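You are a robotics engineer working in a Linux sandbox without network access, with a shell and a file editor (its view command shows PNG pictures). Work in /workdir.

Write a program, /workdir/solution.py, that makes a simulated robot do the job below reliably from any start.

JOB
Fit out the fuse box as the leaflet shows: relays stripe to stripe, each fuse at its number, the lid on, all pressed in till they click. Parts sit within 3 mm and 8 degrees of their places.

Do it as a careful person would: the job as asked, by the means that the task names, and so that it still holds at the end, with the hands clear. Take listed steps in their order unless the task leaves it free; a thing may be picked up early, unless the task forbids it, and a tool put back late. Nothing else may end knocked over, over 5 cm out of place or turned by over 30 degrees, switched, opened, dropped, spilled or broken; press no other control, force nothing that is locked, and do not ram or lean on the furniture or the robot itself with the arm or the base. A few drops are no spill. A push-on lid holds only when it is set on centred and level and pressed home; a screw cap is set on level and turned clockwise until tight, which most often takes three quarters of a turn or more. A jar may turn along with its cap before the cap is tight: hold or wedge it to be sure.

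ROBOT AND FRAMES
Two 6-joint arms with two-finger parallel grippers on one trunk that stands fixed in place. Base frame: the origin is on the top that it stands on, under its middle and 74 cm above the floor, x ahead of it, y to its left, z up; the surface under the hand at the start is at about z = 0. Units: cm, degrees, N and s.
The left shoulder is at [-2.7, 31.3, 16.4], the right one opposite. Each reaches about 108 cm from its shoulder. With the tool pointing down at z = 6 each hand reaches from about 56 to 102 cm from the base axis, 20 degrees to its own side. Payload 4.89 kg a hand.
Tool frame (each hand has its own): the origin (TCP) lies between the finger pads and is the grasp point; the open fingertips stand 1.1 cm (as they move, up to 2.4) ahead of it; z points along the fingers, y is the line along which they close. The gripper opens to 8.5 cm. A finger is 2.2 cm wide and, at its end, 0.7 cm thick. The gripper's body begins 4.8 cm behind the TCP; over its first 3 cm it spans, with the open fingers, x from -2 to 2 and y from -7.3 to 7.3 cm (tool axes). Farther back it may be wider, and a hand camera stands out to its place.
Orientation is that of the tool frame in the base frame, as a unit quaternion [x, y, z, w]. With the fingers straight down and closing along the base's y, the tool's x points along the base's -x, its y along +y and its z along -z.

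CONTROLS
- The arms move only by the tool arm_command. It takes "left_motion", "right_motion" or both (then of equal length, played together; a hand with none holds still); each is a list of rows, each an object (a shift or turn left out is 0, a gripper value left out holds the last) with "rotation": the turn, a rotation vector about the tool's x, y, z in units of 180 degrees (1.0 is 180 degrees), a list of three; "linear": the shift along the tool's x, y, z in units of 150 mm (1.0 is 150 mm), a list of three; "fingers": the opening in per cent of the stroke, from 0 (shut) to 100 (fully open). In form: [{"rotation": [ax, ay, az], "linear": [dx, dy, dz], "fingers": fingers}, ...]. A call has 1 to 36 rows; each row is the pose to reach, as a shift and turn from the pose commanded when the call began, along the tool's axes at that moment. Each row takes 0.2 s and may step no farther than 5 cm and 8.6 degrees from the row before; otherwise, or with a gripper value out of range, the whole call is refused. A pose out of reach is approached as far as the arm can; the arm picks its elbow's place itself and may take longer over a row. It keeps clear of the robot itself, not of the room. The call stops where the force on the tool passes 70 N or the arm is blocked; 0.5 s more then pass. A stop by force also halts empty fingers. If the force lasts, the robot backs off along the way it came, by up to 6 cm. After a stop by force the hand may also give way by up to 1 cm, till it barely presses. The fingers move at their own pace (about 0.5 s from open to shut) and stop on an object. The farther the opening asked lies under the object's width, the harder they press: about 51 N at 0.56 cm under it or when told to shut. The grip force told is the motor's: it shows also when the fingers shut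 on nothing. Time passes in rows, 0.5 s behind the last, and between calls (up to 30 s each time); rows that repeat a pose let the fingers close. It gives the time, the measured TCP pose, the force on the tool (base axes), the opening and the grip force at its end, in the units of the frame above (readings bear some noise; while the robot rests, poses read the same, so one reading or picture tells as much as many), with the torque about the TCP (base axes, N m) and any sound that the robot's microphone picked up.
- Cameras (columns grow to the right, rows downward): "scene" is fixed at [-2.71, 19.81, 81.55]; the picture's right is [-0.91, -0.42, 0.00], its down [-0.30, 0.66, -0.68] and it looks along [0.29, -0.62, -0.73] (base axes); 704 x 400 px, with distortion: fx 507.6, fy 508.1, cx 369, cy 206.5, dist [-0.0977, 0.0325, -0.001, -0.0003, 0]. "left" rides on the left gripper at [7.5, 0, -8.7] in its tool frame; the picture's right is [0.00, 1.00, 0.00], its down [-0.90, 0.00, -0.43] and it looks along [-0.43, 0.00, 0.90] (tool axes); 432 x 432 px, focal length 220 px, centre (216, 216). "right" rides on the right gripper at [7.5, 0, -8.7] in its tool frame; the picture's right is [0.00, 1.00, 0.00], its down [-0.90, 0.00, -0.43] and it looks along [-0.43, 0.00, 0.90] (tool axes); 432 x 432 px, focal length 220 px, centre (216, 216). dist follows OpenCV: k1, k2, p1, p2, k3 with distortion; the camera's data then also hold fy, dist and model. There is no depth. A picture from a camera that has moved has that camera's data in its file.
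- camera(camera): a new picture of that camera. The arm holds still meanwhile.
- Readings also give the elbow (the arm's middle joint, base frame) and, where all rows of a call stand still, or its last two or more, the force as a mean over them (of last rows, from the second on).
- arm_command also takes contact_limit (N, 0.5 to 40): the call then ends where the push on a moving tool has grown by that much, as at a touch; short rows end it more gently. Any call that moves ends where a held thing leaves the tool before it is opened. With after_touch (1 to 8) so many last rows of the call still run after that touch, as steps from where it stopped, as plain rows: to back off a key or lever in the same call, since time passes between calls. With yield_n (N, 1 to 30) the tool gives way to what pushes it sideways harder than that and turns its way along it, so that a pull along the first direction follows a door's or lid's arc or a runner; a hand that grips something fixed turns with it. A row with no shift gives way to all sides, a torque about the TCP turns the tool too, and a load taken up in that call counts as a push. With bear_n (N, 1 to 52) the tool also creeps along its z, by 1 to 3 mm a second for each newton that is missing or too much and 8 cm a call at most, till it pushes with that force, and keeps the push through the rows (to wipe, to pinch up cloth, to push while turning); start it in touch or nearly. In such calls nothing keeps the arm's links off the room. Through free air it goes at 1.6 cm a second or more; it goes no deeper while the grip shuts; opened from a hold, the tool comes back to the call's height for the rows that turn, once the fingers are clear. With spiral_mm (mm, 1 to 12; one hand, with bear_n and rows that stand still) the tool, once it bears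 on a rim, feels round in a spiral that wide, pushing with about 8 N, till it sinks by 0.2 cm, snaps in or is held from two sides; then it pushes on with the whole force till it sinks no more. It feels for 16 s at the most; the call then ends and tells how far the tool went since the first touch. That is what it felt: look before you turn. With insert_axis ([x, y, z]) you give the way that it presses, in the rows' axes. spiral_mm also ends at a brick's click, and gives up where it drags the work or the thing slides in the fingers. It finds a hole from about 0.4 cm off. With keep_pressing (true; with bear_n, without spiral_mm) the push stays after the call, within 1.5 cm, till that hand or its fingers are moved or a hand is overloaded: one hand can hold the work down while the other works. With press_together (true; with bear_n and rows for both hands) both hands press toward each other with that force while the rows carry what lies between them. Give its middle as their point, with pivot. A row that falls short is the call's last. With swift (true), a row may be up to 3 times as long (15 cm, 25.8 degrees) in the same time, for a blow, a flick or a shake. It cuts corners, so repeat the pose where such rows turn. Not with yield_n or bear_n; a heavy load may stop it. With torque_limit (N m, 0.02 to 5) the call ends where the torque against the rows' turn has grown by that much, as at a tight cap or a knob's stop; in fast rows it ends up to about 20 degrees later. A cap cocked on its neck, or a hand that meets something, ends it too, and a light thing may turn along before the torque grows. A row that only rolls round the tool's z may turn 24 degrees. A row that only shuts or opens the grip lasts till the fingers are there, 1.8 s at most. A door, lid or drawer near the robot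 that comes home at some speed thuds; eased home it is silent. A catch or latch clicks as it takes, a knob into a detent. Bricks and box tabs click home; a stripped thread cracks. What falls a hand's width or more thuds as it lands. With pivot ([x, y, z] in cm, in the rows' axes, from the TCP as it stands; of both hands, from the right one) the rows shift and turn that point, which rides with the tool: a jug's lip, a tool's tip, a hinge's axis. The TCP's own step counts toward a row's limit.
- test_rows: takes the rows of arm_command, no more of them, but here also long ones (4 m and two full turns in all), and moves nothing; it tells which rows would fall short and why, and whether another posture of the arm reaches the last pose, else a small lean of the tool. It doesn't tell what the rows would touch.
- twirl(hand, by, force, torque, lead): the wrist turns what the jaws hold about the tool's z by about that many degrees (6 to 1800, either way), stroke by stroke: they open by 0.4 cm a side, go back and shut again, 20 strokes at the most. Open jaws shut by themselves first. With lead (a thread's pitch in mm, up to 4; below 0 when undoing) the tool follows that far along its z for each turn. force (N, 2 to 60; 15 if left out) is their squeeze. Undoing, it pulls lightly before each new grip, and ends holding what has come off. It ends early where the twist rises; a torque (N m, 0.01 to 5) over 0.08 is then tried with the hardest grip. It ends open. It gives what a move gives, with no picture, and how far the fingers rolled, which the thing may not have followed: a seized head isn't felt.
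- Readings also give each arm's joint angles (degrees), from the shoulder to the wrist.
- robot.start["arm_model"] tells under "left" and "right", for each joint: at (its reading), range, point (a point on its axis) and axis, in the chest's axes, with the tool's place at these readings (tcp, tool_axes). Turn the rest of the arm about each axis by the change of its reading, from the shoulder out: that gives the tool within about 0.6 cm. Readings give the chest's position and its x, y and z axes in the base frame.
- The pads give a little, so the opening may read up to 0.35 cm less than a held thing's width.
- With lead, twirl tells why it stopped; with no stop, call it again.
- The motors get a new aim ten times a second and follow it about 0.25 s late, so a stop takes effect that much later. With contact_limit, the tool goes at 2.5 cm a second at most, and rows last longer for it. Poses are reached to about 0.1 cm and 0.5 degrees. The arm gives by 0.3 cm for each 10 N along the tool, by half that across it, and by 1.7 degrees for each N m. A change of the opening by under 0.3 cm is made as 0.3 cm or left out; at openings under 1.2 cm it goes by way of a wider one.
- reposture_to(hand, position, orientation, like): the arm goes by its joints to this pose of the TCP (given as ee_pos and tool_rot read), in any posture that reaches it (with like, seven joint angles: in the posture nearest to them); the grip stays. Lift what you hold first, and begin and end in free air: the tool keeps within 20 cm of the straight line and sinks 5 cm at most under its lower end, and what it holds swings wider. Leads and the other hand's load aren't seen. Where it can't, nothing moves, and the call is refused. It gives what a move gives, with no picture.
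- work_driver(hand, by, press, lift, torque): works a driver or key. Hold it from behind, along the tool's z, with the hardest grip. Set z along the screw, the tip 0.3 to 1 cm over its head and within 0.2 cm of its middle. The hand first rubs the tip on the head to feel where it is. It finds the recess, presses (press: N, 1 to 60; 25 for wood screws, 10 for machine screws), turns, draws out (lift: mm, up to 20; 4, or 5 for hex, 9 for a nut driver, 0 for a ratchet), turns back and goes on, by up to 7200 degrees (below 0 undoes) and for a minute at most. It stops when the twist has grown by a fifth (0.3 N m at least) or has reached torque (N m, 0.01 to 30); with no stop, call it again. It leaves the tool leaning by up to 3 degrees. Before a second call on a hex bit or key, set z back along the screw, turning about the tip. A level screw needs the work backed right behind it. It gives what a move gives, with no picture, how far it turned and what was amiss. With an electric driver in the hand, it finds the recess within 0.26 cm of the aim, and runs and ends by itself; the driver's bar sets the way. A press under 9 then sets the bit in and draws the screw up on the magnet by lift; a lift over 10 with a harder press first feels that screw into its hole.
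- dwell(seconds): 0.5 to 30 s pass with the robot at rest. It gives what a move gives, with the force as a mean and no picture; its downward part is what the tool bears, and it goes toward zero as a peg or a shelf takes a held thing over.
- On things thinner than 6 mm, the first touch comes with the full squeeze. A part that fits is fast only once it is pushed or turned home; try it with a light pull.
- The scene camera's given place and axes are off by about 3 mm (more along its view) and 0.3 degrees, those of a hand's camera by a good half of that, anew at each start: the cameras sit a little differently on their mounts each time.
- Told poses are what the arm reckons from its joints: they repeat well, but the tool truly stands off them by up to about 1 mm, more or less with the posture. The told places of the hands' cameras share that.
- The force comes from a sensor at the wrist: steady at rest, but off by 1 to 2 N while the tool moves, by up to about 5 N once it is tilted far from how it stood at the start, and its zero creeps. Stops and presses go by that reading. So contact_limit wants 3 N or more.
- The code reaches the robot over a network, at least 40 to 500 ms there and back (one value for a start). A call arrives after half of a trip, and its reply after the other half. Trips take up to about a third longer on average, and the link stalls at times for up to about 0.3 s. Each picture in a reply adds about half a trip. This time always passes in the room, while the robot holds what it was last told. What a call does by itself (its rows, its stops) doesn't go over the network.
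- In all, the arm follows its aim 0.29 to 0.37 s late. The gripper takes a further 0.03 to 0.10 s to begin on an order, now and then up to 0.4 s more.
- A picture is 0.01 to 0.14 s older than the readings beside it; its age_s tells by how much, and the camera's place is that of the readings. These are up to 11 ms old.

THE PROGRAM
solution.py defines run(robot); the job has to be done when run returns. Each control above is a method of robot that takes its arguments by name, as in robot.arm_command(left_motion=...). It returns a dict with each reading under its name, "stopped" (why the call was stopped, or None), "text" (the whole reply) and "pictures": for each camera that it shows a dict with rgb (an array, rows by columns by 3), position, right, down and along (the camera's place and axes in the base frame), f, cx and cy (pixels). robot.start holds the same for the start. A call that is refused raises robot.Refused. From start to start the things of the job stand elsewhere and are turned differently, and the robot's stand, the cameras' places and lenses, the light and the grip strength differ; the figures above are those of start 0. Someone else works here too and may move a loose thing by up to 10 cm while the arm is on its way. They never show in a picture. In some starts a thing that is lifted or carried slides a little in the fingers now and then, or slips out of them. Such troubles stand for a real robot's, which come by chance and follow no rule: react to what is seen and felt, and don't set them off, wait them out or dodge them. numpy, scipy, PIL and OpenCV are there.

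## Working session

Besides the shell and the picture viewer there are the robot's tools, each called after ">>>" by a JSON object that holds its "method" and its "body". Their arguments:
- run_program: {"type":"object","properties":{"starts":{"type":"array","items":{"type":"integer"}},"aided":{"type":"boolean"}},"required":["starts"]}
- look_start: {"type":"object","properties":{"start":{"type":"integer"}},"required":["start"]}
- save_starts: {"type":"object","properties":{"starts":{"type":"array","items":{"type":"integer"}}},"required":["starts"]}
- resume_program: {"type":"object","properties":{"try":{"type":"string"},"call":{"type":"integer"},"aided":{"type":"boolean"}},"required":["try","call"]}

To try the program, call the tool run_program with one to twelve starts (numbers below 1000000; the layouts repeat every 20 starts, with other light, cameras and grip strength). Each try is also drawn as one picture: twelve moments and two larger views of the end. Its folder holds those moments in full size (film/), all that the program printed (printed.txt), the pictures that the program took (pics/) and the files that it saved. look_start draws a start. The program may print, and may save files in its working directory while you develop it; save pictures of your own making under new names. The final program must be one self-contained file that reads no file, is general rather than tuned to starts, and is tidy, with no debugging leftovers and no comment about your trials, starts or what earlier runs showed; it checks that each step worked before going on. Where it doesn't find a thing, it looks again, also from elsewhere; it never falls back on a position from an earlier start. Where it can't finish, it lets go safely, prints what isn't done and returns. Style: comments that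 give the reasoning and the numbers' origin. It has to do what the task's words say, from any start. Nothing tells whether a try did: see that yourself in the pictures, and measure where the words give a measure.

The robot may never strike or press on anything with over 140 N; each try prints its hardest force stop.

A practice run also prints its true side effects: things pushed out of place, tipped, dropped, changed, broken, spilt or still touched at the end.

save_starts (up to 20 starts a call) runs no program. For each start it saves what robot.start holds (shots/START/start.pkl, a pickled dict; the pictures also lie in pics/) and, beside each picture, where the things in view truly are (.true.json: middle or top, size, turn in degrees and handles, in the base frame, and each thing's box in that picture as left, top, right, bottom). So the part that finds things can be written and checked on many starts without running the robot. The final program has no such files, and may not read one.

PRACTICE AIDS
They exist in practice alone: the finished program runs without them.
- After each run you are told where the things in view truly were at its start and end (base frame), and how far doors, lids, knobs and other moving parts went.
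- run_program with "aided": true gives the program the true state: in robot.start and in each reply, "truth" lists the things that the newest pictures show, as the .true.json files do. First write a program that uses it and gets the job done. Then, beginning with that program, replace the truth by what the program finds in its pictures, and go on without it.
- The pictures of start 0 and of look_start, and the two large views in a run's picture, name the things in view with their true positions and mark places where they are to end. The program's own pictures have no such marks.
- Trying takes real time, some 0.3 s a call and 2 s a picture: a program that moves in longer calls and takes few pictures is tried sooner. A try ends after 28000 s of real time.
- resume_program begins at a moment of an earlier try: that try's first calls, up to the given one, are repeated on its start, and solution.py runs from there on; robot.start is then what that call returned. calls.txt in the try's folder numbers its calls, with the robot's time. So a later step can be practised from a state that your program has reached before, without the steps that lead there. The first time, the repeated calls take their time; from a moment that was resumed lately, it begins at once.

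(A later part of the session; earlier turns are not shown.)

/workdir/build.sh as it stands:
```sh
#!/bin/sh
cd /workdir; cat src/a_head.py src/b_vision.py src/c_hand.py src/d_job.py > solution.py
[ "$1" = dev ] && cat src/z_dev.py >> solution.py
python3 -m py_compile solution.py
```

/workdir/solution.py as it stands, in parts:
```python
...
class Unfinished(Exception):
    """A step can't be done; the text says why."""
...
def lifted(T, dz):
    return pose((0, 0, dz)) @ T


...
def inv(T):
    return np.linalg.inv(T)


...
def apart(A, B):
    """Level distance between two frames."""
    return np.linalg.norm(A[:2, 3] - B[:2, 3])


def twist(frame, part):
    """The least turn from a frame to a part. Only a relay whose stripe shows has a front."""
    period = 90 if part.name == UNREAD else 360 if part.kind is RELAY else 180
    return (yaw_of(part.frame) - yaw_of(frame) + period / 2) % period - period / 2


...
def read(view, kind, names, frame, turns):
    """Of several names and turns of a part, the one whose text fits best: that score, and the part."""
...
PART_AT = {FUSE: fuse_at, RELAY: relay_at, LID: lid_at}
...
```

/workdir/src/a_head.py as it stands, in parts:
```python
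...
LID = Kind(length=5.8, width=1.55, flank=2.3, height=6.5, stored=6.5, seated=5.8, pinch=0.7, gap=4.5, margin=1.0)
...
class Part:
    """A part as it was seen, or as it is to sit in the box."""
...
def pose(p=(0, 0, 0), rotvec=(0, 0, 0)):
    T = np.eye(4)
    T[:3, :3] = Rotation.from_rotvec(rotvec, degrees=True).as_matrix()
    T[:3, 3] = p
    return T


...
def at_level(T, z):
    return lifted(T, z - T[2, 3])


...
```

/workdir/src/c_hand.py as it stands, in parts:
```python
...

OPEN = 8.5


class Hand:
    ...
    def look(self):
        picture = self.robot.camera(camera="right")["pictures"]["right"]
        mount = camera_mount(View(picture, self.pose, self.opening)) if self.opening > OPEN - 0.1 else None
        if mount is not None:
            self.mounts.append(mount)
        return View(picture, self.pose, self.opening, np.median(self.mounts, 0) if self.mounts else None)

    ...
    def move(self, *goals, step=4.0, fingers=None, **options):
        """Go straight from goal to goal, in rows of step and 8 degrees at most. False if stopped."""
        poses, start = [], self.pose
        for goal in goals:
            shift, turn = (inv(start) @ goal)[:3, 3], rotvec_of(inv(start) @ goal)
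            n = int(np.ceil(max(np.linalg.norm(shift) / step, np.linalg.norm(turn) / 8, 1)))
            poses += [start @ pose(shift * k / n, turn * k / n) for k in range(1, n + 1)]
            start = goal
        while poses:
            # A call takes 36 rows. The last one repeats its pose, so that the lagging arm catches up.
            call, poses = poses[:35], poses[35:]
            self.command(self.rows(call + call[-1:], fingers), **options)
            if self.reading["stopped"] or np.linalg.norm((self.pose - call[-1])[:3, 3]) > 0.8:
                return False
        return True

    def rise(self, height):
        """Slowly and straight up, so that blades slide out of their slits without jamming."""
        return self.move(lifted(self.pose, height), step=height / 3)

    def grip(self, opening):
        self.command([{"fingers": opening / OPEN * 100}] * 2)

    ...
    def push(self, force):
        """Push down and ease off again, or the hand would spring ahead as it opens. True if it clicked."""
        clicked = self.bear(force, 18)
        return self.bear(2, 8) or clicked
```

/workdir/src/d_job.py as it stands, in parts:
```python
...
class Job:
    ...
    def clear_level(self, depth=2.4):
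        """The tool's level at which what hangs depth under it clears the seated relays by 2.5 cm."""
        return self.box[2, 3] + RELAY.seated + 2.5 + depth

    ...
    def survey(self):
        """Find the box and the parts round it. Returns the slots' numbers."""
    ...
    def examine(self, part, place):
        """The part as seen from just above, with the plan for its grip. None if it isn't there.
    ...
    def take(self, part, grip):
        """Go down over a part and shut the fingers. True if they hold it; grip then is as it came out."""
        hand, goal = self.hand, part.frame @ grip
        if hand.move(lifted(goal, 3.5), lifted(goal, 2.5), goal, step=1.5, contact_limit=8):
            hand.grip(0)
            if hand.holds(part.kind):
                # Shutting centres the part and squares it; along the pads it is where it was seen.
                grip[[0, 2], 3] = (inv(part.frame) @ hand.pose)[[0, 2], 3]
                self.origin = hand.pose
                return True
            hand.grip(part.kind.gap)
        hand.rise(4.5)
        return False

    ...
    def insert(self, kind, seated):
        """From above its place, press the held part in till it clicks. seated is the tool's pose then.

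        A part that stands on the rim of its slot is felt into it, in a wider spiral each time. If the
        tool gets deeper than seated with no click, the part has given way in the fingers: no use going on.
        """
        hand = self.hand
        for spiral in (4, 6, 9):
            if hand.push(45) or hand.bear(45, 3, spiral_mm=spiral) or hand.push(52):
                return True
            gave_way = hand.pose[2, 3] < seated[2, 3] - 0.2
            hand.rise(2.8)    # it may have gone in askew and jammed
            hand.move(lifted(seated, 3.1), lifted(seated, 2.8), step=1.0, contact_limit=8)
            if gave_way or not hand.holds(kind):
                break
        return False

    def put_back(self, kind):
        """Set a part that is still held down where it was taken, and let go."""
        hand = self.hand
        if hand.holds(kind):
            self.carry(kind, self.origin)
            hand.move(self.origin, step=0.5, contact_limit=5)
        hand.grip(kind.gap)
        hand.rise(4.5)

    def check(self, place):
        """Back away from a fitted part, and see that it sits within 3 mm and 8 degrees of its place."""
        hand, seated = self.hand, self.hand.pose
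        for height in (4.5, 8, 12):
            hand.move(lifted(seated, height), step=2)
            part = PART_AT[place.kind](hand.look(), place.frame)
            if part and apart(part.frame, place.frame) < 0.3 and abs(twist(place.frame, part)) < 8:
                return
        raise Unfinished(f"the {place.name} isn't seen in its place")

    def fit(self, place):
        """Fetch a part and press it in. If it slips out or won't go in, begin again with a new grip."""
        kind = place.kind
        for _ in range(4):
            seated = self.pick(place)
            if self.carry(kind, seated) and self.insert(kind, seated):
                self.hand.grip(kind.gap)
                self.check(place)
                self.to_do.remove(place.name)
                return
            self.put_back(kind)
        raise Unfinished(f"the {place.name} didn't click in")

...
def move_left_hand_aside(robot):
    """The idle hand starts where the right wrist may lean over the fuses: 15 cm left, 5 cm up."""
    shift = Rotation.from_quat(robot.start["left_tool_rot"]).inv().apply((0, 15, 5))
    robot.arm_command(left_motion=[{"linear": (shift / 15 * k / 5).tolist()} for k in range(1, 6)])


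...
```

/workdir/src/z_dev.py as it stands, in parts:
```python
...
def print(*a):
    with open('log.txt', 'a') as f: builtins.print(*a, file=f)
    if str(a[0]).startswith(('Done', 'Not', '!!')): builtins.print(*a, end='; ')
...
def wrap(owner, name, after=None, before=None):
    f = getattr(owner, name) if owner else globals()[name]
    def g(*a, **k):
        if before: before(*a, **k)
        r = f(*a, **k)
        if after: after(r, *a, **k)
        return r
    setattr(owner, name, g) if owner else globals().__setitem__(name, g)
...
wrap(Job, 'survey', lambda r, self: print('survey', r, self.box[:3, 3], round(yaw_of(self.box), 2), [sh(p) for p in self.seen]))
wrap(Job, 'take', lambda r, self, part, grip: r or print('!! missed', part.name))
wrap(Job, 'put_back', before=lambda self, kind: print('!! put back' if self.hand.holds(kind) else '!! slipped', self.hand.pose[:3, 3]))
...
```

```bash
cd /workdir && python3 - <<'E'
p='src/d_job.py'; s=open(p).read()
def rep(a,b):
    global s
    assert s.count(a)==1,(s.count(a),a); s=s.replace(a,b)
old=s[s.index('    def check(self, place):'):s.index('    def fit(self, place):')]
rep(old,'''    def release(self, place):
        """Let go of a part that has clicked, and see that it sits within 3 mm and 8 degrees of its place.

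        If glare hides it in every view, the fingers go back down and feel whether it is there.
        """
        hand, kind, seated = self.hand, place.kind, self.hand.pose
        hand.grip(kind.gap)
        for height in (4.5, 8, 12):
            hand.move(lifted(seated, height), step=2)
            part = PART_AT[kind](hand.look(), place.frame)
            if part and apart(part.frame, place.frame) < 0.3 and abs(twist(place.frame, part)) < 8:
                return
        if not self.take(place, inv(place.frame) @ seated):
            raise Unfinished(f"the {place.name} didn't stay in its place")
        hand.grip(kind.gap)
        hand.rise(4.5)

''')
rep('''                self.hand.grip(kind.gap)
                self.check(place)
''','''                self.release(place)
''')
rep('''        """The tool's level at which what hangs depth under it clears the seated relays by 2.5 cm."""''',
'''        """The tool's level at which the fingertips, or a part, depth under it clear seated relays by 2.5 cm."""''')
rep('''        A part that stands on the rim of its slot is felt into it, in a wider spiral each time. If the
        tool gets deeper than seated with no click, the part has given way in the fingers: no use going on.
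''','''        Push fits take up to 45 N, and 52 N is the most that the hand can bear with. A part that stands
        on the rim of its slot is felt into it, in a wider spiral each time. If the tool gets deeper
        than seated with no click, the part has given way in the fingers and needs a new grip.
''')
rep('''    """The idle hand starts where the right wrist may lean over the fuses: 15 cm left, 5 cm up."""''',
'''    """The idle hand hangs where the right wrist may lean over the fuses, so it goes 15 cm left and 5 cm up."""''')
open(p,'w').write(s)

p='src/c_hand.py'; s=open(p).read()
rep('''OPEN = 8.5
''','''OPEN = 8.5    # the gripper's stroke
TOUCH = 8     # a push that ends an approach: well over the force sensor's error, and harmless to the parts
''')
rep('''        """Go straight from goal to goal, in rows of step and 8 degrees at most. False if stopped."""''',
'''        """Go straight from goal to goal. False if stopped. A row may be 5 cm and 8.6 degrees at most."""''')
rep('''        """Push down and ease off again, or the hand would spring ahead as it opens. True if it clicked."""
''','''        """Push down and ease off again, or the hand would spring ahead as it opens. True if it clicked.

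        18 rows leave time to cross 3 cm of free air at 1.6 cm a second, and for the force to build up.
        """
''')
open(p,'w').write(s)
p='src/d_job.py'; s=open(p).read()
s=s.replace('contact_limit=8','contact_limit=TOUCH').replace('contact_limit=5','contact_limit=TOUCH')
open(p,'w').write(s)
p='src/z_dev.py'; s=open(p).read()
rep('''wrap(Job, 'take', lambda r, self, part, grip: r or print('!! missed', part.name))''','''wrap(Job, 'take', lambda r, self, part, grip: (r or print('!! missed', part.name), part.examined or print('!! felt', part.name)))''')
open(p,'w').write(s)
E
./build.sh dev; awk 'length>120 {print FILENAME": "FNR}' src/[a-d]_*.py; python3 -m pyflakes solution.py 2>/dev/null | head
```

```text
(no output)
```

>>> {"method": "run_program", "body": {"starts": [46,47,48,49,50,51,52,53,54,55,56,57]}}

```text
start 46: the program ran to its end; ended at 292 s after 160 calls; force stops 0; side effects: none; picture: runs/026_start46/film.png
truly, at the start (base frame, cm): orange fuse middle [16.9, -27.3, 2.3], turned -90.0 degrees; yellow fuse middle [16.9, -17.7, 2.3], turned -90.0 degrees; blue fuse middle [23.1, -22.5, 2.3], turned -90.0 degrees; green fuse middle [16.9, -22.5, 2.3], turned -90.0 degrees; brown fuse middle [23.1, -27.3, 2.3], turned -90.0 degrees; red fuse middle [23.1, -17.7, 2.3], turned -90.0 degrees; black relay middle [14.5, -62.5, 2.6], turned -90.0 degrees; grey relay middle [14.5, -74.5, 2.6], turned -90.0 degrees; black relay middle [14.5, -68.5, 2.6], turned -90.0 degrees; fuse box lid middle [31.3, -68.9, 3.3], turned -87.0 degrees; leaflet middle [50.1, -45.0, 13.3], turned -90.0 degrees; ball mast middle [26.5, 3.0, 5.3], turned -90.0 degrees; brass finial middle [27.5, 10.0, 2.1], turned -90.0 degrees; vane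 arrow middle [35.0, 19.5, 2.5], turned -90.0 degrees; vane bearing middle [18.5, 3.0, 0.5], turned -90.0 degrees; compass cover middle [20.0, 10.0, 0.6], turned -90.0 degrees
truly, at the end (base frame, cm): orange fuse middle [27.8, -38.2, 4.9], turned -90.0 degrees; yellow fuse middle [27.8, -40.9, 4.9], turned -90.0 degrees; blue fuse middle [27.8, -43.6, 4.9], turned -90.0 degrees; green fuse middle [27.8, -46.3, 4.9], turned -90.0 degrees; brown fuse middle [27.8, -49.0, 4.9], turned -90.0 degrees; red fuse middle [27.8, -51.7, 4.9], turned -90.0 degrees; black relay middle [33.5, -39.6, 5.2], turned -90.0 degrees; grey relay middle [33.5, -45.0, 5.2], turned -90.0 degrees; black relay middle [33.5, -50.4, 5.2], turned -90.0 degrees; fuse box lid middle [30.0, -45.0, 6.9], turned -90.0 degrees; leaflet middle [50.1, -45.0, 13.3], turned -90.0 degrees; vane arrow middle [35.0, 19.5, 2.5], turned -90.0 degrees; ball mast middle [26.5, 3.0, 5.3], turned -90.0 degrees; brass finial middle [27.5, 10.0, 2.1], turned -90.0 degrees; east arm middle [27.9, 24.2, 4.3], turned -90.0 degrees; west arm middle [22.3, 23.3, 4.3], turned -90.0 degrees
Done: three relays, six fuses and the lid have clicked in.;

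start 47: the program ran to its end; ended at 323 s after 160 calls; force stops 0; side effects: none; picture: runs/026_start47/film.png
truly, at the start (base frame, cm): orange fuse middle [16.9, -27.3, 2.3], turned -90.0 degrees; yellow fuse middle [16.9, -17.7, 2.3], turned -90.0 degrees; blue fuse middle [23.1, -22.5, 2.3], turned -90.0 degrees; green fuse middle [16.9, -22.5, 2.3], turned -90.0 degrees; brown fuse middle [23.1, -27.3, 2.3], turned -90.0 degrees; red fuse middle [23.1, -17.7, 2.3], turned -90.0 degrees; black relay middle [14.5, -62.5, 2.6], turned -90.0 degrees; grey relay middle [14.5, -74.5, 2.6], turned -90.0 degrees; black relay middle [14.5, -68.5, 2.6], turned -90.0 degrees; fuse box lid middle [27.1, -71.3, 3.3], turned -75.0 degrees; ball mast middle [26.5, 3.0, 5.3], turned -90.0 degrees; brass finial middle [27.5, 10.0, 2.1], turned -90.0 degrees; vane arrow middle [35.0, 19.5, 2.5], turned -90.0 degrees; vane bearing middle [18.5, 3.0, 0.5], turned -90.0 degrees; compass cover middle [20.0, 10.0, 0.6], turned -90.0 degrees; east arm middle [27.9, 24.2, 4.3], turned -90.0 degrees
truly, at the end (base frame, cm): orange fuse middle [27.8, -38.2, 4.9], turned -90.0 degrees; yellow fuse middle [27.8, -40.9, 4.9], turned -90.0 degrees; blue fuse middle [27.8, -43.6, 4.9], turned -90.0 degrees; green fuse middle [27.8, -46.3, 4.9], turned -90.0 degrees; brown fuse middle [27.8, -49.0, 4.9], turned -90.0 degrees; red fuse middle [27.8, -51.8, 4.9], turned -90.0 degrees; black relay middle [33.5, -39.6, 5.2], turned -90.0 degrees; grey relay middle [33.5, -45.0, 5.2], turned -90.0 degrees; black relay middle [33.5, -50.4, 5.2], turned -90.0 degrees; fuse box lid middle [30.0, -45.0, 6.9], turned -90.0 degrees; leaflet middle [50.1, -45.0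, 13.3], turned -90.0 degrees; vane arrow middle [35.0, 19.5, 2.5], turned -90.0 degrees; east arm middle [27.9, 24.2, 4.3], turned -90.0 degrees; ball mast middle [26.5, 3.0, 5.3], turned -90.0 degrees; brass finial middle [27.5, 10.0, 2.1], turned -90.0 degrees; west arm middle [22.3, 23.3, 4.3], turned -90.0 degrees
Done: three relays, six fuses and the lid have clicked in.;

start 48: the program ran to its end; ended at 316 s after 160 calls; force stops 0; side effects: none; picture: runs/026_start48/film.png
truly, at the start (base frame, cm): orange fuse middle [16.9, -27.3, 2.3], turned -90.0 degrees; yellow fuse middle [16.9, -17.7, 2.3], turned -90.0 degrees; blue fuse middle [23.1, -22.5, 2.3], turned -90.0 degrees; green fuse middle [16.9, -22.5, 2.3], turned -90.0 degrees; brown fuse middle [23.1, -27.3, 2.3], turned -90.0 degrees; red fuse middle [23.1, -17.7, 2.3], turned -90.0 degrees; black relay middle [14.5, -62.5, 2.6], turned -90.0 degrees; grey relay middle [14.5, -74.5, 2.6], turned -90.0 degrees; black relay middle [14.5, -68.5, 2.6], turned -90.0 degrees; fuse box lid middle [30.8, -69.3, 3.3], turned -83.0 degrees; ball mast middle [26.5, 3.0, 5.3], turned -90.0 degrees; brass finial middle [27.5, 10.0, 2.1], turned -90.0 degrees; vane arrow middle [35.0, 19.5, 2.5], turned -90.0 degrees; vane bearing middle [18.5, 3.0, 0.5], turned -90.0 degrees; compass cover middle [20.0, 10.0, 0.6], turned -90.0 degrees; east arm middle [27.9, 24.2, 4.3], turned -90.0 degrees
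truly, at the end (base frame, cm): orange fuse middle [27.8, -38.2, 4.9], turned -90.0 degrees; yellow fuse middle [27.8, -40.9, 4.9], turned -90.0 degrees; blue fuse middle [27.8, -43.6, 4.9], turned -90.0 degrees; green fuse middle [27.8, -46.3, 4.9], turned -90.0 degrees; brown fuse middle [27.8, -49.0, 4.9], turned -90.0 degrees; red fuse middle [27.8, -51.8, 4.9], turned -90.0 degrees; black relay middle [33.5, -39.6, 5.2], turned -90.0 degrees; grey relay middle [33.5, -45.0, 5.2], turned -90.0 degrees; black relay middle [33.5, -50.4, 5.2], turned -90.0 degrees; fuse box lid middle [30.0, -45.0, 6.9], turned -90.0 degrees; leaflet middle [50.0, -46.9, 13.3], turned -91.0 degrees; vane arrow middle [35.0, 19.5, 2.5], turned -90.0 degrees; east arm middle [27.9, 24.2, 4.3], turned -90.0 degrees; brass finial middle [27.5, 10.0, 2.1], turned -90.0 degrees; ball mast middle [26.5, 3.0, 5.3], turned -90.0 degrees; west arm middle [22.3, 23.3, 4.3], turned -90.0 degrees
Done: three relays, six fuses and the lid have clicked in.;

start 49: the program ran to its end; ended at 289 s after 160 calls; force stops 0; side effects: none; picture: runs/026_start49/film.png
truly, at the start (base frame, cm): orange fuse middle [16.9, -27.3, 2.3], turned -90.0 degrees; yellow fuse middle [16.9, -17.7, 2.3], turned -90.0 degrees; blue fuse middle [23.1, -22.5, 2.3], turned -90.0 degrees; green fuse middle [16.9, -22.5, 2.3], turned -90.0 degrees; brown fuse middle [23.1, -27.3, 2.3], turned -90.0 degrees; red fuse middle [23.1, -17.7, 2.3], turned -90.0 degrees; black relay middle [14.5, -62.5, 2.6], turned -90.0 degrees; grey relay middle [14.5, -74.5, 2.6], turned -90.0 degrees; black relay middle [14.5, -68.5, 2.6], turned -90.0 degrees; fuse box lid middle [29.7, -72.7,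 3.3], turned -104.0 degrees; ball mast middle [26.5, 3.0, 5.3], turned -90.0 degrees; brass finial middle [27.5, 10.0, 2.1], turned -90.0 degrees; vane arrow middle [35.0, 19.5, 2.5], turned -90.0 degrees; east arm middle [27.9, 24.2, 4.3], turned -90.0 degrees; vane bearing middle [18.5, 3.0, 0.5], turned -90.0 degrees; compass cover middle [20.0, 10.0, 0.6], turned -90.0 degrees
truly, at the end (base frame, cm): orange fuse middle [27.8, -38.3, 4.9], turned -90.0 degrees; yellow fuse middle [27.8, -41.0, 4.9], turned -90.0 degrees; blue fuse middle [27.8, -43.7, 4.9], turned -90.0 degrees; green fuse middle [27.8, -46.4, 4.9], turned -90.0 degrees; brown fuse middle [27.8, -49.1, 4.9], turned -90.0 degrees; red fuse middle [27.8, -51.8, 4.9], turned -90.0 degrees; black relay middle [33.5, -39.6, 5.2], turned -90.0 degrees; grey relay middle [33.5, -45.0, 5.2], turned -90.0 degrees; black relay middle [33.5, -50.4, 5.2], turned -90.0 degrees; fuse box lid middle [30.0, -45.0, 6.9], turned -90.0 degrees; leaflet middle [50.1, -45.0, 13.3], turned -90.0 degrees; vane arrow middle [35.0, 19.5, 2.5], turned -90.0 degrees; east arm middle [27.9, 24.2, 4.3], turned -90.0 degrees; brass finial middle [27.5, 10.0, 2.1], turned -90.0 degrees; ball mast middle [26.5, 3.0, 5.3], turned -90.0 degrees; west arm middle [22.3, 23.3, 4.3], turned -90.0 degrees
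Done: three relays, six fuses and the lid have clicked in.;

start 50: the program ran to its end; ended at 349 s after 160 calls; force stops 0; side effects: none; picture: runs/026_start50/film.png
truly, at the start (base frame, cm): orange fuse middle [16.9, -27.3, 2.3], turned -90.0 degrees; yellow fuse middle [16.9, -17.7, 2.3], turned -90.0 degrees; blue fuse middle [23.1, -22.5, 2.3], turned -90.0 degrees; green fuse middle [16.9, -22.5, 2.3], turned -90.0 degrees; brown fuse middle [23.1, -27.3, 2.3], turned -90.0 degrees; red fuse middle [23.1, -17.7, 2.3], turned -90.0 degrees; black relay middle [14.5, -62.5, 2.6], turned -90.0 degrees; grey relay middle [14.5, -74.5, 2.6], turned -90.0 degrees; black relay middle [14.5, -68.5, 2.6], turned -90.0 degrees; fuse box lid middle [25.8, -71.0, 3.3], turned -94.0 degrees; leaflet middle [50.1, -44.6, 13.3], turned -90.0 degrees; ball mast middle [26.5, 3.0, 5.3], turned -90.0 degrees; brass finial middle [27.5, 10.0, 2.1], turned -90.0 degrees
truly, at the end (base frame, cm): orange fuse middle [27.8, -38.2, 4.9], turned -90.0 degrees; yellow fuse middle [27.8, -40.9, 4.9], turned -90.0 degrees; blue fuse middle [27.8, -43.6, 4.9], turned -90.0 degrees; green fuse middle [27.8, -46.3, 4.9], turned -90.0 degrees; brown fuse middle [27.8, -49.0, 4.9], turned -90.0 degrees; red fuse middle [27.8, -51.8, 4.9], turned -90.0 degrees; black relay middle [33.5, -39.6, 5.2], turned -89.0 degrees; grey relay middle [33.5, -45.0, 5.2], turned -90.0 degrees; black relay middle [33.5, -50.4, 5.2], turned -90.0 degrees; fuse box lid middle [30.0, -45.0, 6.9], turned -90.0 degrees; leaflet middle [50.1, -44.6, 13.3], turned -90.0 degrees; vane arrow middle [35.0, 19.5, 2.5], turned -90.0 degrees; ball mast middle [26.5, 3.0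, 5.3], turned -90.0 degrees; brass finial middle [27.5, 10.0, 2.1], turned -90.0 degrees
Done: three relays, six fuses and the lid have clicked in.;

start 51: the program ran to its end; ended at 346 s after 164 calls; force stops 0; side effects: none; picture: runs/026_start51/film.png
truly, at the start (base frame, cm): orange fuse middle [16.9, -27.3, 2.3], turned -90.0 degrees; yellow fuse middle [16.9, -17.7, 2.3], turned -90.0 degrees; blue fuse middle [23.1, -22.5, 2.3], turned -90.0 degrees; green fuse middle [16.9, -22.5, 2.3], turned -90.0 degrees; brown fuse middle [23.1, -27.3, 2.3], turned -90.0 degrees; red fuse middle [23.1, -17.7, 2.3], turned -90.0 degrees; black relay middle [14.5, -62.5, 2.6], turned -90.0 degrees; grey relay middle [14.5, -74.5, 2.6], turned -90.0 degrees; black relay middle [14.5, -68.5, 2.6], turned -90.0 degrees; fuse box lid middle [29.0, -72.0, 3.3], turned -65.0 degrees; ball mast middle [26.5, 3.0, 5.3], turned -90.0 degrees; brass finial middle [27.5, 10.0, 2.1], turned -90.0 degrees; vane arrow middle [35.0, 19.5, 2.5], turned -90.0 degrees; vane bearing middle [18.5, 3.0, 0.5], turned -90.0 degrees; east arm middle [27.9, 24.2, 4.3], turned -90.0 degrees; compass cover middle [20.0, 10.0, 0.6], turned -90.0 degrees
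truly, at the end (base frame, cm): orange fuse middle [27.8, -38.2, 4.9], turned -90.0 degrees; yellow fuse middle [27.8, -40.9, 4.9], turned -90.0 degrees; blue fuse middle [27.8, -43.6, 4.9], turned -90.0 degrees; green fuse middle [27.8, -46.3, 4.9], turned -90.0 degrees; brown fuse middle [27.8, -49.0, 4.9], turned -90.0 degrees; red fuse middle [27.8, -51.8, 4.9], turned -90.0 degrees; black relay middle [33.5, -39.6, 5.2], turned -90.0 degrees; grey relay middle [33.5, -45.0, 5.2], turned -90.0 degrees; black relay middle [33.5, -50.4, 5.2], turned -90.0 degrees; fuse box lid middle [30.0, -45.0, 6.9], turned -90.0 degrees; leaflet middle [50.1, -45.0, 13.3], turned -90.0 degrees; vane arrow middle [35.0, 19.5, 2.5], turned -90.0 degrees; east arm middle [27.9, 24.2, 4.3], turned -90.0 degrees; brass finial middle [27.5, 10.0, 2.1], turned -90.0 degrees; ball mast middle [26.5, 3.0, 5.3], turned -90.0 degrees; compass cover middle [20.0, 10.0, 0.6], turned -90.0 degrees
!! renamed grey relay > black relay for grey relay; !! renamed relay in glare > grey relay for grey relay; Done: three relays, six fuses and the lid have clicked in.;

start 52: the program ran to its end; ended at 369 s after 160 calls; force stops 0; side effects: none; picture: runs/026_start52/film.png
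truly, at the start (base frame, cm): orange fuse middle [16.9, -27.3, 2.3], turned -90.0 degrees; yellow fuse middle [16.9, -17.7, 2.3], turned -90.0 degrees; blue fuse middle [23.1, -22.5, 2.3], turned -90.0 degrees; green fuse middle [16.9, -22.5, 2.3], turned -90.0 degrees; brown fuse middle [23.1, -27.3, 2.3], turned -90.0 degrees; red fuse middle [23.1, -17.7, 2.3], turned -90.0 degrees; black relay middle [14.5, -62.5, 2.6], turned -90.0 degrees; grey relay middle [14.5, -74.5, 2.6], turned -90.0 degrees; black relay middle [14.5, -68.5, 2.6], turned -90.0 degrees; fuse box lid middle [27.2, -69.3, 3.3], turned -99.0 degrees; ball mast middle [26.5, 3.0, 5.3], turned -90.0 degrees; brass finial middle [27.5, 10.0, 2.1], turned -90.0 degrees; vane arrow middle [35.0, 19.5, 2.5], turned -90.0 degrees; leaflet middle [50.1, -45.0, 13.3], turned -90.0 degrees
truly, at the end (base frame, cm): orange fuse middle [27.8, -38.2, 4.9], turned -90.0 degrees; yellow fuse middle [27.8, -40.9, 4.9], turned -90.0 degrees; blue fuse middle [27.8, -43.6, 4.9], turned -90.0 degrees; green fuse middle [27.8, -46.3, 4.9], turned -90.0 degrees; brown fuse middle [27.8, -49.0, 4.9], turned -90.0 degrees; red fuse middle [27.8, -51.8, 4.9], turned -90.0 degrees; black relay middle [33.5, -39.6, 5.2], turned -90.0 degrees; grey relay middle [33.5, -45.0, 5.2], turned -90.0 degrees; black relay middle [33.5, -50.4, 5.2], turned -90.0 degrees; fuse box lid middle [30.0, -45.0, 6.9], turned -90.0 degrees; leaflet middle [50.1, -45.0, 13.3], turned -90.0 degrees; vane arrow middle [35.0, 19.5, 2.5], turned -90.0 degrees; brass finial middle [27.5, 10.0, 2.1], turned -90.0 degrees; ball mast middle [26.5, 3.0, 5.3], turned -90.0 degrees; leaflet middle [49.1, 47.0, 13.3], turned -90.0 degrees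; vane bearing middle [18.5, 3.0, 0.5], turned -90.0 degrees
Done: three relays, six fuses and the lid have clicked in.;

start 53: the program ran to its end; ended at 329 s after 160 calls; force stops 0; side effects: none; picture: runs/026_start53/film.png
truly, at the start (base frame, cm): orange fuse middle [16.9, -27.3, 2.3], turned -90.0 degrees; yellow fuse middle [16.9, -17.7, 2.3], turned -90.0 degrees; blue fuse middle [23.1, -22.5, 2.3], turned -90.0 degrees; green fuse middle [16.9, -22.5, 2.3], turned -90.0 degrees; brown fuse middle [23.1, -27.3, 2.3], turned -90.0 degrees; red fuse middle [23.1, -17.7, 2.3], turned -90.0 degrees; grey relay middle [14.5, -74.5, 2.6], turned -90.0 degrees; black relay middle [14.5, -68.5, 2.6], turned -90.0 degrees; fuse box lid middle [29.3, -68.2, 3.3], turned -104.0 degrees; leaflet middle [50.1, -45.0, 13.3], turned -90.0 degrees; ball mast middle [26.5, 3.0, 5.3], turned -90.0 degrees; brass finial middle [27.5, 10.0, 2.1], turned -90.0 degrees; vane arrow middle [35.0, 19.5, 2.5], turned -90.0 degrees; vane bearing middle [18.5, 3.0, 0.5], turned -90.0 degrees; compass cover middle [20.0, 10.0, 0.6], turned -90.0 degrees; east arm middle [27.9, 24.2, 4.3], turned -90.0 degrees
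truly, at the end (base frame, cm): orange fuse middle [27.8, -38.3, 4.9], turned -90.0 degrees; yellow fuse middle [27.8, -41.0, 4.9], turned -90.0 degrees; blue fuse middle [27.8, -43.7, 4.9], turned -90.0 degrees; green fuse middle [27.8, -46.4, 4.9], turned -90.0 degrees; brown fuse middle [27.8, -49.1, 4.9], turned -90.0 degrees; red fuse middle [27.8, -51.8, 4.9], turned -90.0 degrees; black relay middle [33.5, -50.4, 5.2], turned -91.0 degrees; grey relay middle [33.5, -45.0, 5.2], turned -90.0 degrees; black relay middle [33.5, -39.6, 5.2], turned -90.0 degrees; fuse box lid middle [30.0, -45.0, 6.9], turned -90.0 degrees; leaflet middle [50.1, -45.0, 13.3], turned -90.0 degrees; vane arrow middle [35.0, 19.5, 2.5], turned -90.0 degrees; ball mast middle [26.5, 3.0, 5.3], turned -90.0 degrees; brass finial middle [27.5, 10.0, 2.1], turned -90.0 degrees; east arm middle [27.9, 24.2, 4.3], turned -90.0 degrees; west arm middle [22.3, 23.3, 4.3], turned -90.0 degrees
Done: three relays, six fuses and the lid have clicked in.;

start 54: the program ran to its end; ended at 293 s after 160 calls; force stops 0; side effects: none; picture: runs/026_start54/film.png
truly, at the start (base frame, cm): orange fuse middle [16.9, -27.3, 2.3], turned -90.0 degrees; yellow fuse middle [16.9, -17.7, 2.3], turned -90.0 degrees; blue fuse middle [23.1, -22.5, 2.3], turned -90.0 degrees; green fuse middle [16.9, -22.5, 2.3], turned -90.0 degrees; brown fuse middle [23.1, -27.3, 2.3], turned -90.0 degrees; red fuse middle [23.1, -17.7, 2.3], turned -90.0 degrees; black relay middle [14.5, -62.5, 2.6], turned -90.0 degrees; grey relay middle [14.5, -74.5, 2.6], turned -90.0 degrees; black relay middle [14.5, -68.5, 2.6], turned -90.0 degrees; fuse box lid middle [31.0, -71.1,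 3.3], turned -91.0 degrees; ball mast middle [26.5, 3.0, 5.3], turned -90.0 degrees; brass finial middle [27.5, 10.0, 2.1], turned -90.0 degrees; vane arrow middle [35.0, 19.5, 2.5], turned -90.0 degrees; vane bearing middle [18.5, 3.0, 0.5], turned -90.0 degrees; leaflet middle [50.0, -46.2, 13.3], turned -91.0 degrees; compass cover middle [20.0, 10.0, 0.6], turned -90.0 degrees
truly, at the end (base frame, cm): orange fuse middle [27.8, -38.2, 4.9], turned -90.0 degrees; yellow fuse middle [27.8, -40.9, 4.9], turned -90.0 degrees; blue fuse middle [27.8, -43.6, 4.9], turned -90.0 degrees; green fuse middle [27.8, -46.3, 4.9], turned -90.0 degrees; brown fuse middle [27.8, -49.0, 4.9], turned -90.0 degrees; red fuse middle [27.8, -51.8, 4.9], turned -90.0 degrees; black relay middle [33.5, -39.6, 5.2], turned -90.0 degrees; grey relay middle [33.5, -45.0, 5.2], turned -90.0 degrees; black relay middle [33.5, -50.4, 5.2], turned -90.0 degrees; fuse box lid middle [30.0, -45.0, 6.9], turned -90.0 degrees; leaflet middle [50.0, -46.2, 13.3], turned -91.0 degrees; vane arrow middle [35.0, 19.5, 2.5], turned -90.0 degrees; ball mast middle [26.5, 3.0, 5.3], turned -90.0 degrees; brass finial middle [27.5, 10.0, 2.1], turned -90.0 degrees; east arm middle [27.9, 24.2, 4.3], turned -90.0 degrees; west arm middle [22.3, 23.3, 4.3], turned -90.0 degrees
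Done: three relays, six fuses and the lid have clicked in.;

start 55: the program ran to its end; ended at 302 s after 176 calls; force stops 0; side effects: none; picture: runs/026_start55/film.png
truly, at the start (base frame, cm): orange fuse middle [16.9, -27.3, 2.3], turned -90.0 degrees; yellow fuse middle [16.9, -17.7, 2.3], turned -90.0 degrees; blue fuse middle [23.1, -22.5, 2.3], turned -90.0 degrees; green fuse middle [16.9, -22.5, 2.3], turned -90.0 degrees; brown fuse middle [23.1, -27.3, 2.3], turned -90.0 degrees; red fuse middle [23.1, -17.7, 2.3], turned -90.0 degrees; black relay middle [14.5, -62.5, 2.6], turned -90.0 degrees; grey relay middle [14.5, -74.5, 2.6], turned -90.0 degrees; black relay middle [14.5, -68.5, 2.6], turned -90.0 degrees; fuse box lid middle [28.9, -68.6, 3.3], turned -97.0 degrees; ball mast middle [26.5, 3.0, 5.3], turned -90.0 degrees; brass finial middle [27.5, 10.0, 2.1], turned -90.0 degrees; vane arrow middle [35.0, 19.5, 2.5], turned -90.0 degrees; east arm middle [27.9, 24.2, 4.3], turned -90.0 degrees; vane bearing middle [18.5, 3.0, 0.5], turned -90.0 degrees; compass cover middle [20.0, 10.0, 0.6], turned -90.0 degrees
truly, at the end (base frame, cm): orange fuse middle [27.8, -38.3, 4.9], turned -90.0 degrees; yellow fuse middle [27.8, -41.0, 4.9], turned -90.0 degrees; blue fuse middle [27.8, -43.7, 4.9], turned -90.0 degrees; green fuse middle [27.8, -46.4, 4.9], turned -90.0 degrees; brown fuse middle [27.8, -49.1, 4.9], turned -90.0 degrees; red fuse middle [27.8, -51.8, 4.9], turned -90.0 degrees; black relay middle [33.5, -39.6, 5.2], turned -90.0 degrees; grey relay middle [33.5, -45.0, 5.2], turned -90.0 degrees; black relay middle [33.5, -50.4, 5.2], turned -90.0 degrees; fuse box lid middle [30.0,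 -45.0, 6.9], turned -90.0 degrees; leaflet middle [50.1, -45.0, 13.3], turned -90.0 degrees; vane arrow middle [35.0, 19.5, 2.5], turned -90.0 degrees; east arm middle [27.9, 24.2, 4.3], turned -90.0 degrees; brass finial middle [27.5, 10.0, 2.1], turned -90.0 degrees; ball mast middle [26.5, 3.0, 5.3], turned -90.0 degrees; west arm middle [22.3, 23.3, 4.3], turned -90.0 degrees
!! slipped [ 23.29 -27.31   6.64]; !! renamed fuse 50 > fuse 50 for fuse 70; Done: three relays, six fuses and the lid have clicked in.;

start 56: the program ran to its end; ended at 291 s after 160 calls; force stops 0; side effects: none; picture: runs/026_start56/film.png
truly, at the start (base frame, cm): orange fuse middle [16.9, -27.3, 2.3], turned -90.0 degrees; yellow fuse middle [16.9, -17.7, 2.3], turned -90.0 degrees; blue fuse middle [23.1, -22.5, 2.3], turned -90.0 degrees; green fuse middle [16.9, -22.5, 2.3], turned -90.0 degrees; brown fuse middle [23.1, -27.3, 2.3], turned -90.0 degrees; red fuse middle [23.1, -17.7, 2.3], turned -90.0 degrees; black relay middle [14.5, -62.5, 2.6], turned -90.0 degrees; grey relay middle [14.5, -74.5, 2.6], turned -90.0 degrees; black relay middle [14.5, -68.5, 2.6], turned -90.0 degrees; fuse box lid middle [27.6, -70.4, 3.3], turned -106.0 degrees; ball mast middle [26.5, 3.0, 5.3], turned -90.0 degrees; brass finial middle [27.5, 10.0, 2.1], turned -90.0 degrees; vane arrow middle [35.0, 19.5, 2.5], turned -90.0 degrees; east arm middle [27.9, 24.2, 4.3], turned -90.0 degrees; vane bearing middle [18.5, 3.0, 0.5], turned -90.0 degrees; compass cover middle [20.0, 10.0, 0.6], turned -90.0 degrees
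truly, at the end (base frame, cm): orange fuse middle [27.8, -38.2, 4.9], turned -90.0 degrees; yellow fuse middle [27.8, -40.9, 4.9], turned -90.0 degrees; blue fuse middle [27.8, -43.6, 4.9], turned -90.0 degrees; green fuse middle [27.8, -46.3, 4.9], turned -90.0 degrees; brown fuse middle [27.8, -49.0, 4.9], turned -90.0 degrees; red fuse middle [27.8, -51.8, 4.9], turned -90.0 degrees; black relay middle [33.5, -39.6, 5.2], turned -90.0 degrees; grey relay middle [33.5, -45.0, 5.2], turned -90.0 degrees; black relay middle [33.5, -50.4, 5.2], turned -90.0 degrees; fuse box lid middle [30.0, -45.0, 6.9], turned -90.0 degrees; leaflet middle [50.1, -45.0, 13.3], turned -90.0 degrees; vane arrow middle [35.0, 19.5, 2.5], turned -90.0 degrees; east arm middle [27.9, 24.2, 4.3], turned -90.0 degrees; brass finial middle [27.5, 10.0, 2.1], turned -90.0 degrees; ball mast middle [26.5, 3.0, 5.3], turned -90.0 degrees; leaflet middle [49.1, 47.0, 13.3], turned -90.0 degrees
Done: three relays, six fuses and the lid have clicked in.;

start 57: the program ran to its end; ended at 314 s after 164 calls; force stops 0; side effects: none; picture: runs/026_start57/film.png
truly, at the start (base frame, cm): orange fuse middle [16.9, -27.3, 2.3], turned -90.0 degrees; yellow fuse middle [16.9, -17.7, 2.3], turned -90.0 degrees; blue fuse middle [23.1, -22.5, 2.3], turned -90.0 degrees; green fuse middle [16.9, -22.5, 2.3], turned -90.0 degrees; brown fuse middle [23.1, -27.3, 2.3], turned -90.0 degrees; red fuse middle [23.1, -17.7, 2.3], turned -90.0 degrees; black relay middle [14.5, -62.5, 2.6], turned -90.0 degrees; grey relay middle [14.5, -74.5, 2.6], turned -90.0 degrees; black relay middle [14.5, -68.5, 2.6], turned -90.0 degrees; fuse box lid middle [31.2, -69.6,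 3.3], turned -94.0 degrees; ball mast middle [26.5, 3.0, 5.3], turned -90.0 degrees; brass finial middle [27.5, 10.0, 2.1], turned -90.0 degrees; vane bearing middle [18.5, 3.0, 0.5], turned -90.0 degrees; vane arrow middle [35.0, 19.5, 2.5], turned -90.0 degrees; compass cover middle [20.0, 10.0, 0.6], turned -90.0 degrees; east arm middle [27.9, 24.2, 4.3], turned -90.0 degrees
truly, at the end (base frame, cm): orange fuse middle [27.8, -38.2, 4.9], turned -90.0 degrees; yellow fuse middle [27.8, -40.9, 4.9], turned -90.0 degrees; blue fuse middle [27.8, -43.6, 4.9], turned -90.0 degrees; green fuse middle [27.8, -46.3, 4.9], turned -90.0 degrees; brown fuse middle [27.8, -49.0, 4.9], turned -90.0 degrees; red fuse middle [27.8, -51.8, 4.9], turned -90.0 degrees; black relay middle [33.5, -39.6, 5.2], turned -90.0 degrees; grey relay middle [33.5, -45.0, 5.2], turned -90.0 degrees; black relay middle [33.5, -50.4, 5.2], turned -90.0 degrees; fuse box lid middle [30.0, -45.0, 6.9], turned -90.0 degrees; leaflet middle [50.1, -45.0, 13.3], turned -90.0 degrees; vane arrow middle [35.0, 19.5, 2.5], turned -90.0 degrees; east arm middle [27.9, 24.2, 4.3], turned -90.0 degrees; ball mast middle [26.5, 3.0, 5.3], turned -90.0 degrees; brass finial middle [27.5, 10.0, 2.1], turned -90.0 degrees; west arm middle [22.3, 23.3, 4.3], turned -90.0 degrees
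!! renamed grey relay > black relay for grey relay; !! renamed relay in glare > grey relay for grey relay; Done: three relays, six fuses and the lid have clicked in.;
```

```bash
cd /workdir; grep -A32 "== fuse 70" runs/026_start55/log.txt | cut -c1-200; grep -B4 -h "left the tool" runs/0{12,17,18,22}_start*/log.txt | cut -c1-180; grep -l "left the tool" runs/*/log.txt runs/*/printed.txt
```

```text
== fuse 70
  plan fuse 70(23.12,-27.30,4.0,-1.0|0.79) lean 10 yaws -1 0
  214s n11 [ 23.42 -27.33   9.16] err [ 0.04 -0.03 -0.02] F [0.3, 0.8, 0.1] w 1.97   
  look v20 [ 23.42 -27.33   9.16] 
    reads fuse 70(23.04,-27.33,4.0,0.0|0.78)
  close fuse 70(23.04,-27.33,4.0,-0.0|0.78)
  218s n5 [ 23.34 -27.3    4.66] err [ 0.04  0.03 -0.02] F [-0.1, 0.7, 0.2] w 1.97 ['contact_limit']  
  219s n2 [ 23.34 -27.3    4.67] err [0.   0.   0.01] F [0.6, 0.6, 0.6] w 0.91   
  220s n4 [ 23.29 -27.31   6.64] err [-0.05 -0.01 -0.03] F [0.3, 0.9, -0.6] w 0.0   STOP : the held thing left the tool; the commanded pose is now the measured one
!! slipped [ 23.29 -27.31   6.64]
  222s n2 [ 23.3  -27.31   6.64] err [0.01 0.   0.  ] F [0.3, 0.5, -0.6] w 1.99   
  223s n4 [ 23.28 -27.31  11.19] err [-0.02  0.    0.05] F [0.6, 0.3, -0.5] w 1.99   
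  plan fuse 50(23.11,-17.70,4.0,1.0|0.77) lean 10 yaws 1 0
  225s n6 [ 23.43 -17.68   9.13] err [ 0.06  0.01 -0.05] F [0.9, 0.0, 0.1] w 1.99   
  look v21 [ 23.43 -17.68   9.13] 
    reads fuse 50(23.11,-17.70,4.0,1.0|0.79)
  close fuse 50(23.11,-17.70,4.0,1.0|0.79)
!! renamed fuse 50 > fuse 50 for fuse 70
  228s n7 [ 27.97 -22.04  20.02] err [-0.03 -0.04  0.02] F [0.3, 0.3, -1.1] w 8.52   
  look v22 [ 27.97 -22.04  20.02] [ 7.38  0.11 -8.65]
  plan fuse 70(23.15,-27.26,4.0,-0.0|0.72) lean 10 yaws 0 0
  233s n6 [ 23.37 -27.23   9.16] err [-0.04  0.03 -0.02] F [0.5, 0.7, -0.2] w 1.99   
  look v23 [ 23.37 -27.23   9.16] 
    reads fuse 70(23.15,-27.31,4.0,-0.0|0.75)
  close fuse 70(23.15,-27.31,4.0,-0.0|0.75)
  236s n5 [ 23.43 -27.32   4.69] err [ 0.02 -0.01  0.01] F [0.7, 0.0, 0.2] w 1.99 ['contact_limit']  
  237s n2 [ 23.43 -27.32   4.7 ] err [0.   0.   0.01] F [0.6, 0.2, 0.1] w 0.91   
  239s n5 [ 23.45 -27.32   6.71] err [0.02 0.   0.01] F [0.3, 0.2, -0.8] w 0.91   
  242s n12 [ 28.02 -48.98  10.78] err [-0.02  0.05 -0.02] F [0.1, 0.9, 0.1] w 0.91   
  243s n3 [ 28.04 -49.05  10.04] err [-0.   -0.02 -0.06] F [0.3, 1.0, 0.6] w 0.91 ['contact_limit']  
  248s n18 [ 28.12 -49.08   7.29] err [ 0.08 -0.03 -2.75] F [-12.1, 8.2, 45.3] w 0.91 ['bear_n'] {'heard': 'snap'} 
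  250s n8 [ 28.11 -49.07   7.29] err [-0.01  0.01  0.  ] F [-1.1, 0.8, 3.7] w 0.91 ['bear_n']  
  251s n2 [ 28.09 -49.06   7.2 ] err [-0.02  0.01 -0.09] F [2.2, -2.0, -0.5] w 1.97   
  close lid(32.36,-67.44,6.5,90.0|0.94)
  292s n5 [ 32.35 -67.49   7.31] err [-0.01 -0.05  0.01] F [-0.1, 0.2, 0.9] w 4.48 ['contact_limit']  
  294s n2 [ 32.34 -67.49   7.31] err [-0.01  0.    0.  ] F [-0.4, 0.0, 0.3] w 1.59   
  296s n4 [ 32.32 -67.46   9.31] err [-0.02  0.03  0.  ] F [-0.3, -0.2, -1.6] w 1.59   
  297s n10 [ 31.86 -63.04  16.81] err [  1.91 -18.06   0.9 ] F [0.0, -0.8, -0.1] w 0.0   STOP : the held thing left the tool; the commanded pose is now the measured one
--
  close lid(27.47,-70.50,6.5,75.0|0.81)
  319s n5 [ 27.48 -70.48   7.34] err [0.01 0.02 0.02] F [1.0, -0.1, 0.6] w 4.47 ['contact_limit']  
  320s n2 [ 27.47 -70.47   7.36] err [-0.01  0.01  0.02] F [-0.6, 0.7, 1.7] w 1.6   
  322s n4 [ 27.48 -70.47   9.29] err [ 0.01  0.   -0.07] F [0.4, -0.1, -1.7] w 1.6   
  324s n12 [ 28.12 -65.21  16.03] err [ -1.78 -20.18   0.07] F [0.3, -0.5, 0.5] w 0.0   STOP : the held thing left the tool; the commanded pose is now the measured one
runs/012_start22/log.txt
runs/022_start36/log.txt
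runs/026_start55/log.txt
```

```bash
cd /workdir && python3 - <<'E'
import glob,re
import numpy as np
# how far each part had slid in the fingers, judged by the tool's height at the click
for d in sorted(glob.glob('runs/018_start*')+glob.glob('runs/02[126]_start*')):
    L=open(d+'/log.txt').read(); o=[]
    for blk in L.split('== ')[1:]:
        name=blk.split('\n')[0]
        if "'snap'" not in blk: continue
        g=re.findall(r"n2 \[ *([-\d.]+) +([-\d.]+) +([-\d.]+) *\].*w (?:0\.9|2\.[78]|1\.[56])",blk[:blk.rindex("'snap'")])
        s=re.findall(r"\[ *([-\d.]+) +([-\d.]+) +([-\d.]+) *\] err.*'snap'",blk)
        if not g or not s: continue
        dz=float(s[-1][2])-float(g[-1][2])-(3.6 if name=='lid' else 2.6)
        if abs(dz)>0.17: o.append(f'{name} {dz:.2f}')
    if o: print(d[5:],o)
E
```

```text
018_start25 ['black relay 0.24']
018_start26 ['black relay 0.39']
018_start33 ['grey relay 0.33']
018_start34 ['black relay -0.24']
021_start25 ['grey relay 0.24']
022_start40 ['grey relay 0.18']
026_start46 ['lid 0.60']
026_start48 ['lid 1.20']
026_start50 ['lid 0.40']
026_start54 ['lid 0.57']
026_start55 ['black relay 0.38']
026_start56 ['black relay 0.19']
```

```bash
cd /workdir && cat > src/x_exp.py <<'E'
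def run(robot):
    move_left_hand_aside(robot)
    job = Job(robot); hand = job.hand
    job.survey()
    rng = np.random.default_rng(int(robot.start['right_ee_pos'][0] * 100))
    for part in list(job.seen):
        if part.kind is LID: continue
        place = Part(part.name, part.kind, job.box @ pose((0, 0, part.kind.seated)))
        e = job.examine(part, place)
        if not e or not job.take(e[0], e[1]): continue
        h = rng.choice([2.0, 3.0, 4.0, 5.0])
        hand.rise(2)
        if h > 2: hand.move(lifted(hand.pose, h - 2))
        hand.grip(part.kind.gap)
        hand.move(at_level(hand.pose, 13))
        r = robot.camera(camera='right'); hand.look()
        ts = [t for t in r['truth'] if ('fuse' in t['name'] or 'relay' in t['name']) and 'lid' not in t['name'] and (t['tilt'] > 3 or np.hypot(*(np.array(t['centre'][:2]) - part.frame[:2, 3])) < 2)]
        print('##', part.name, h, [(t['name'], t['centre'], t['tilt'], t['yaw']) for t in ts])
E
cat src/a_head.py src/b_vision.py src/c_hand.py src/d_job.py src/z_dev.py src/x_exp.py > solution.py; python3 -m py_compile solution.py
```

```text
(no output)
```

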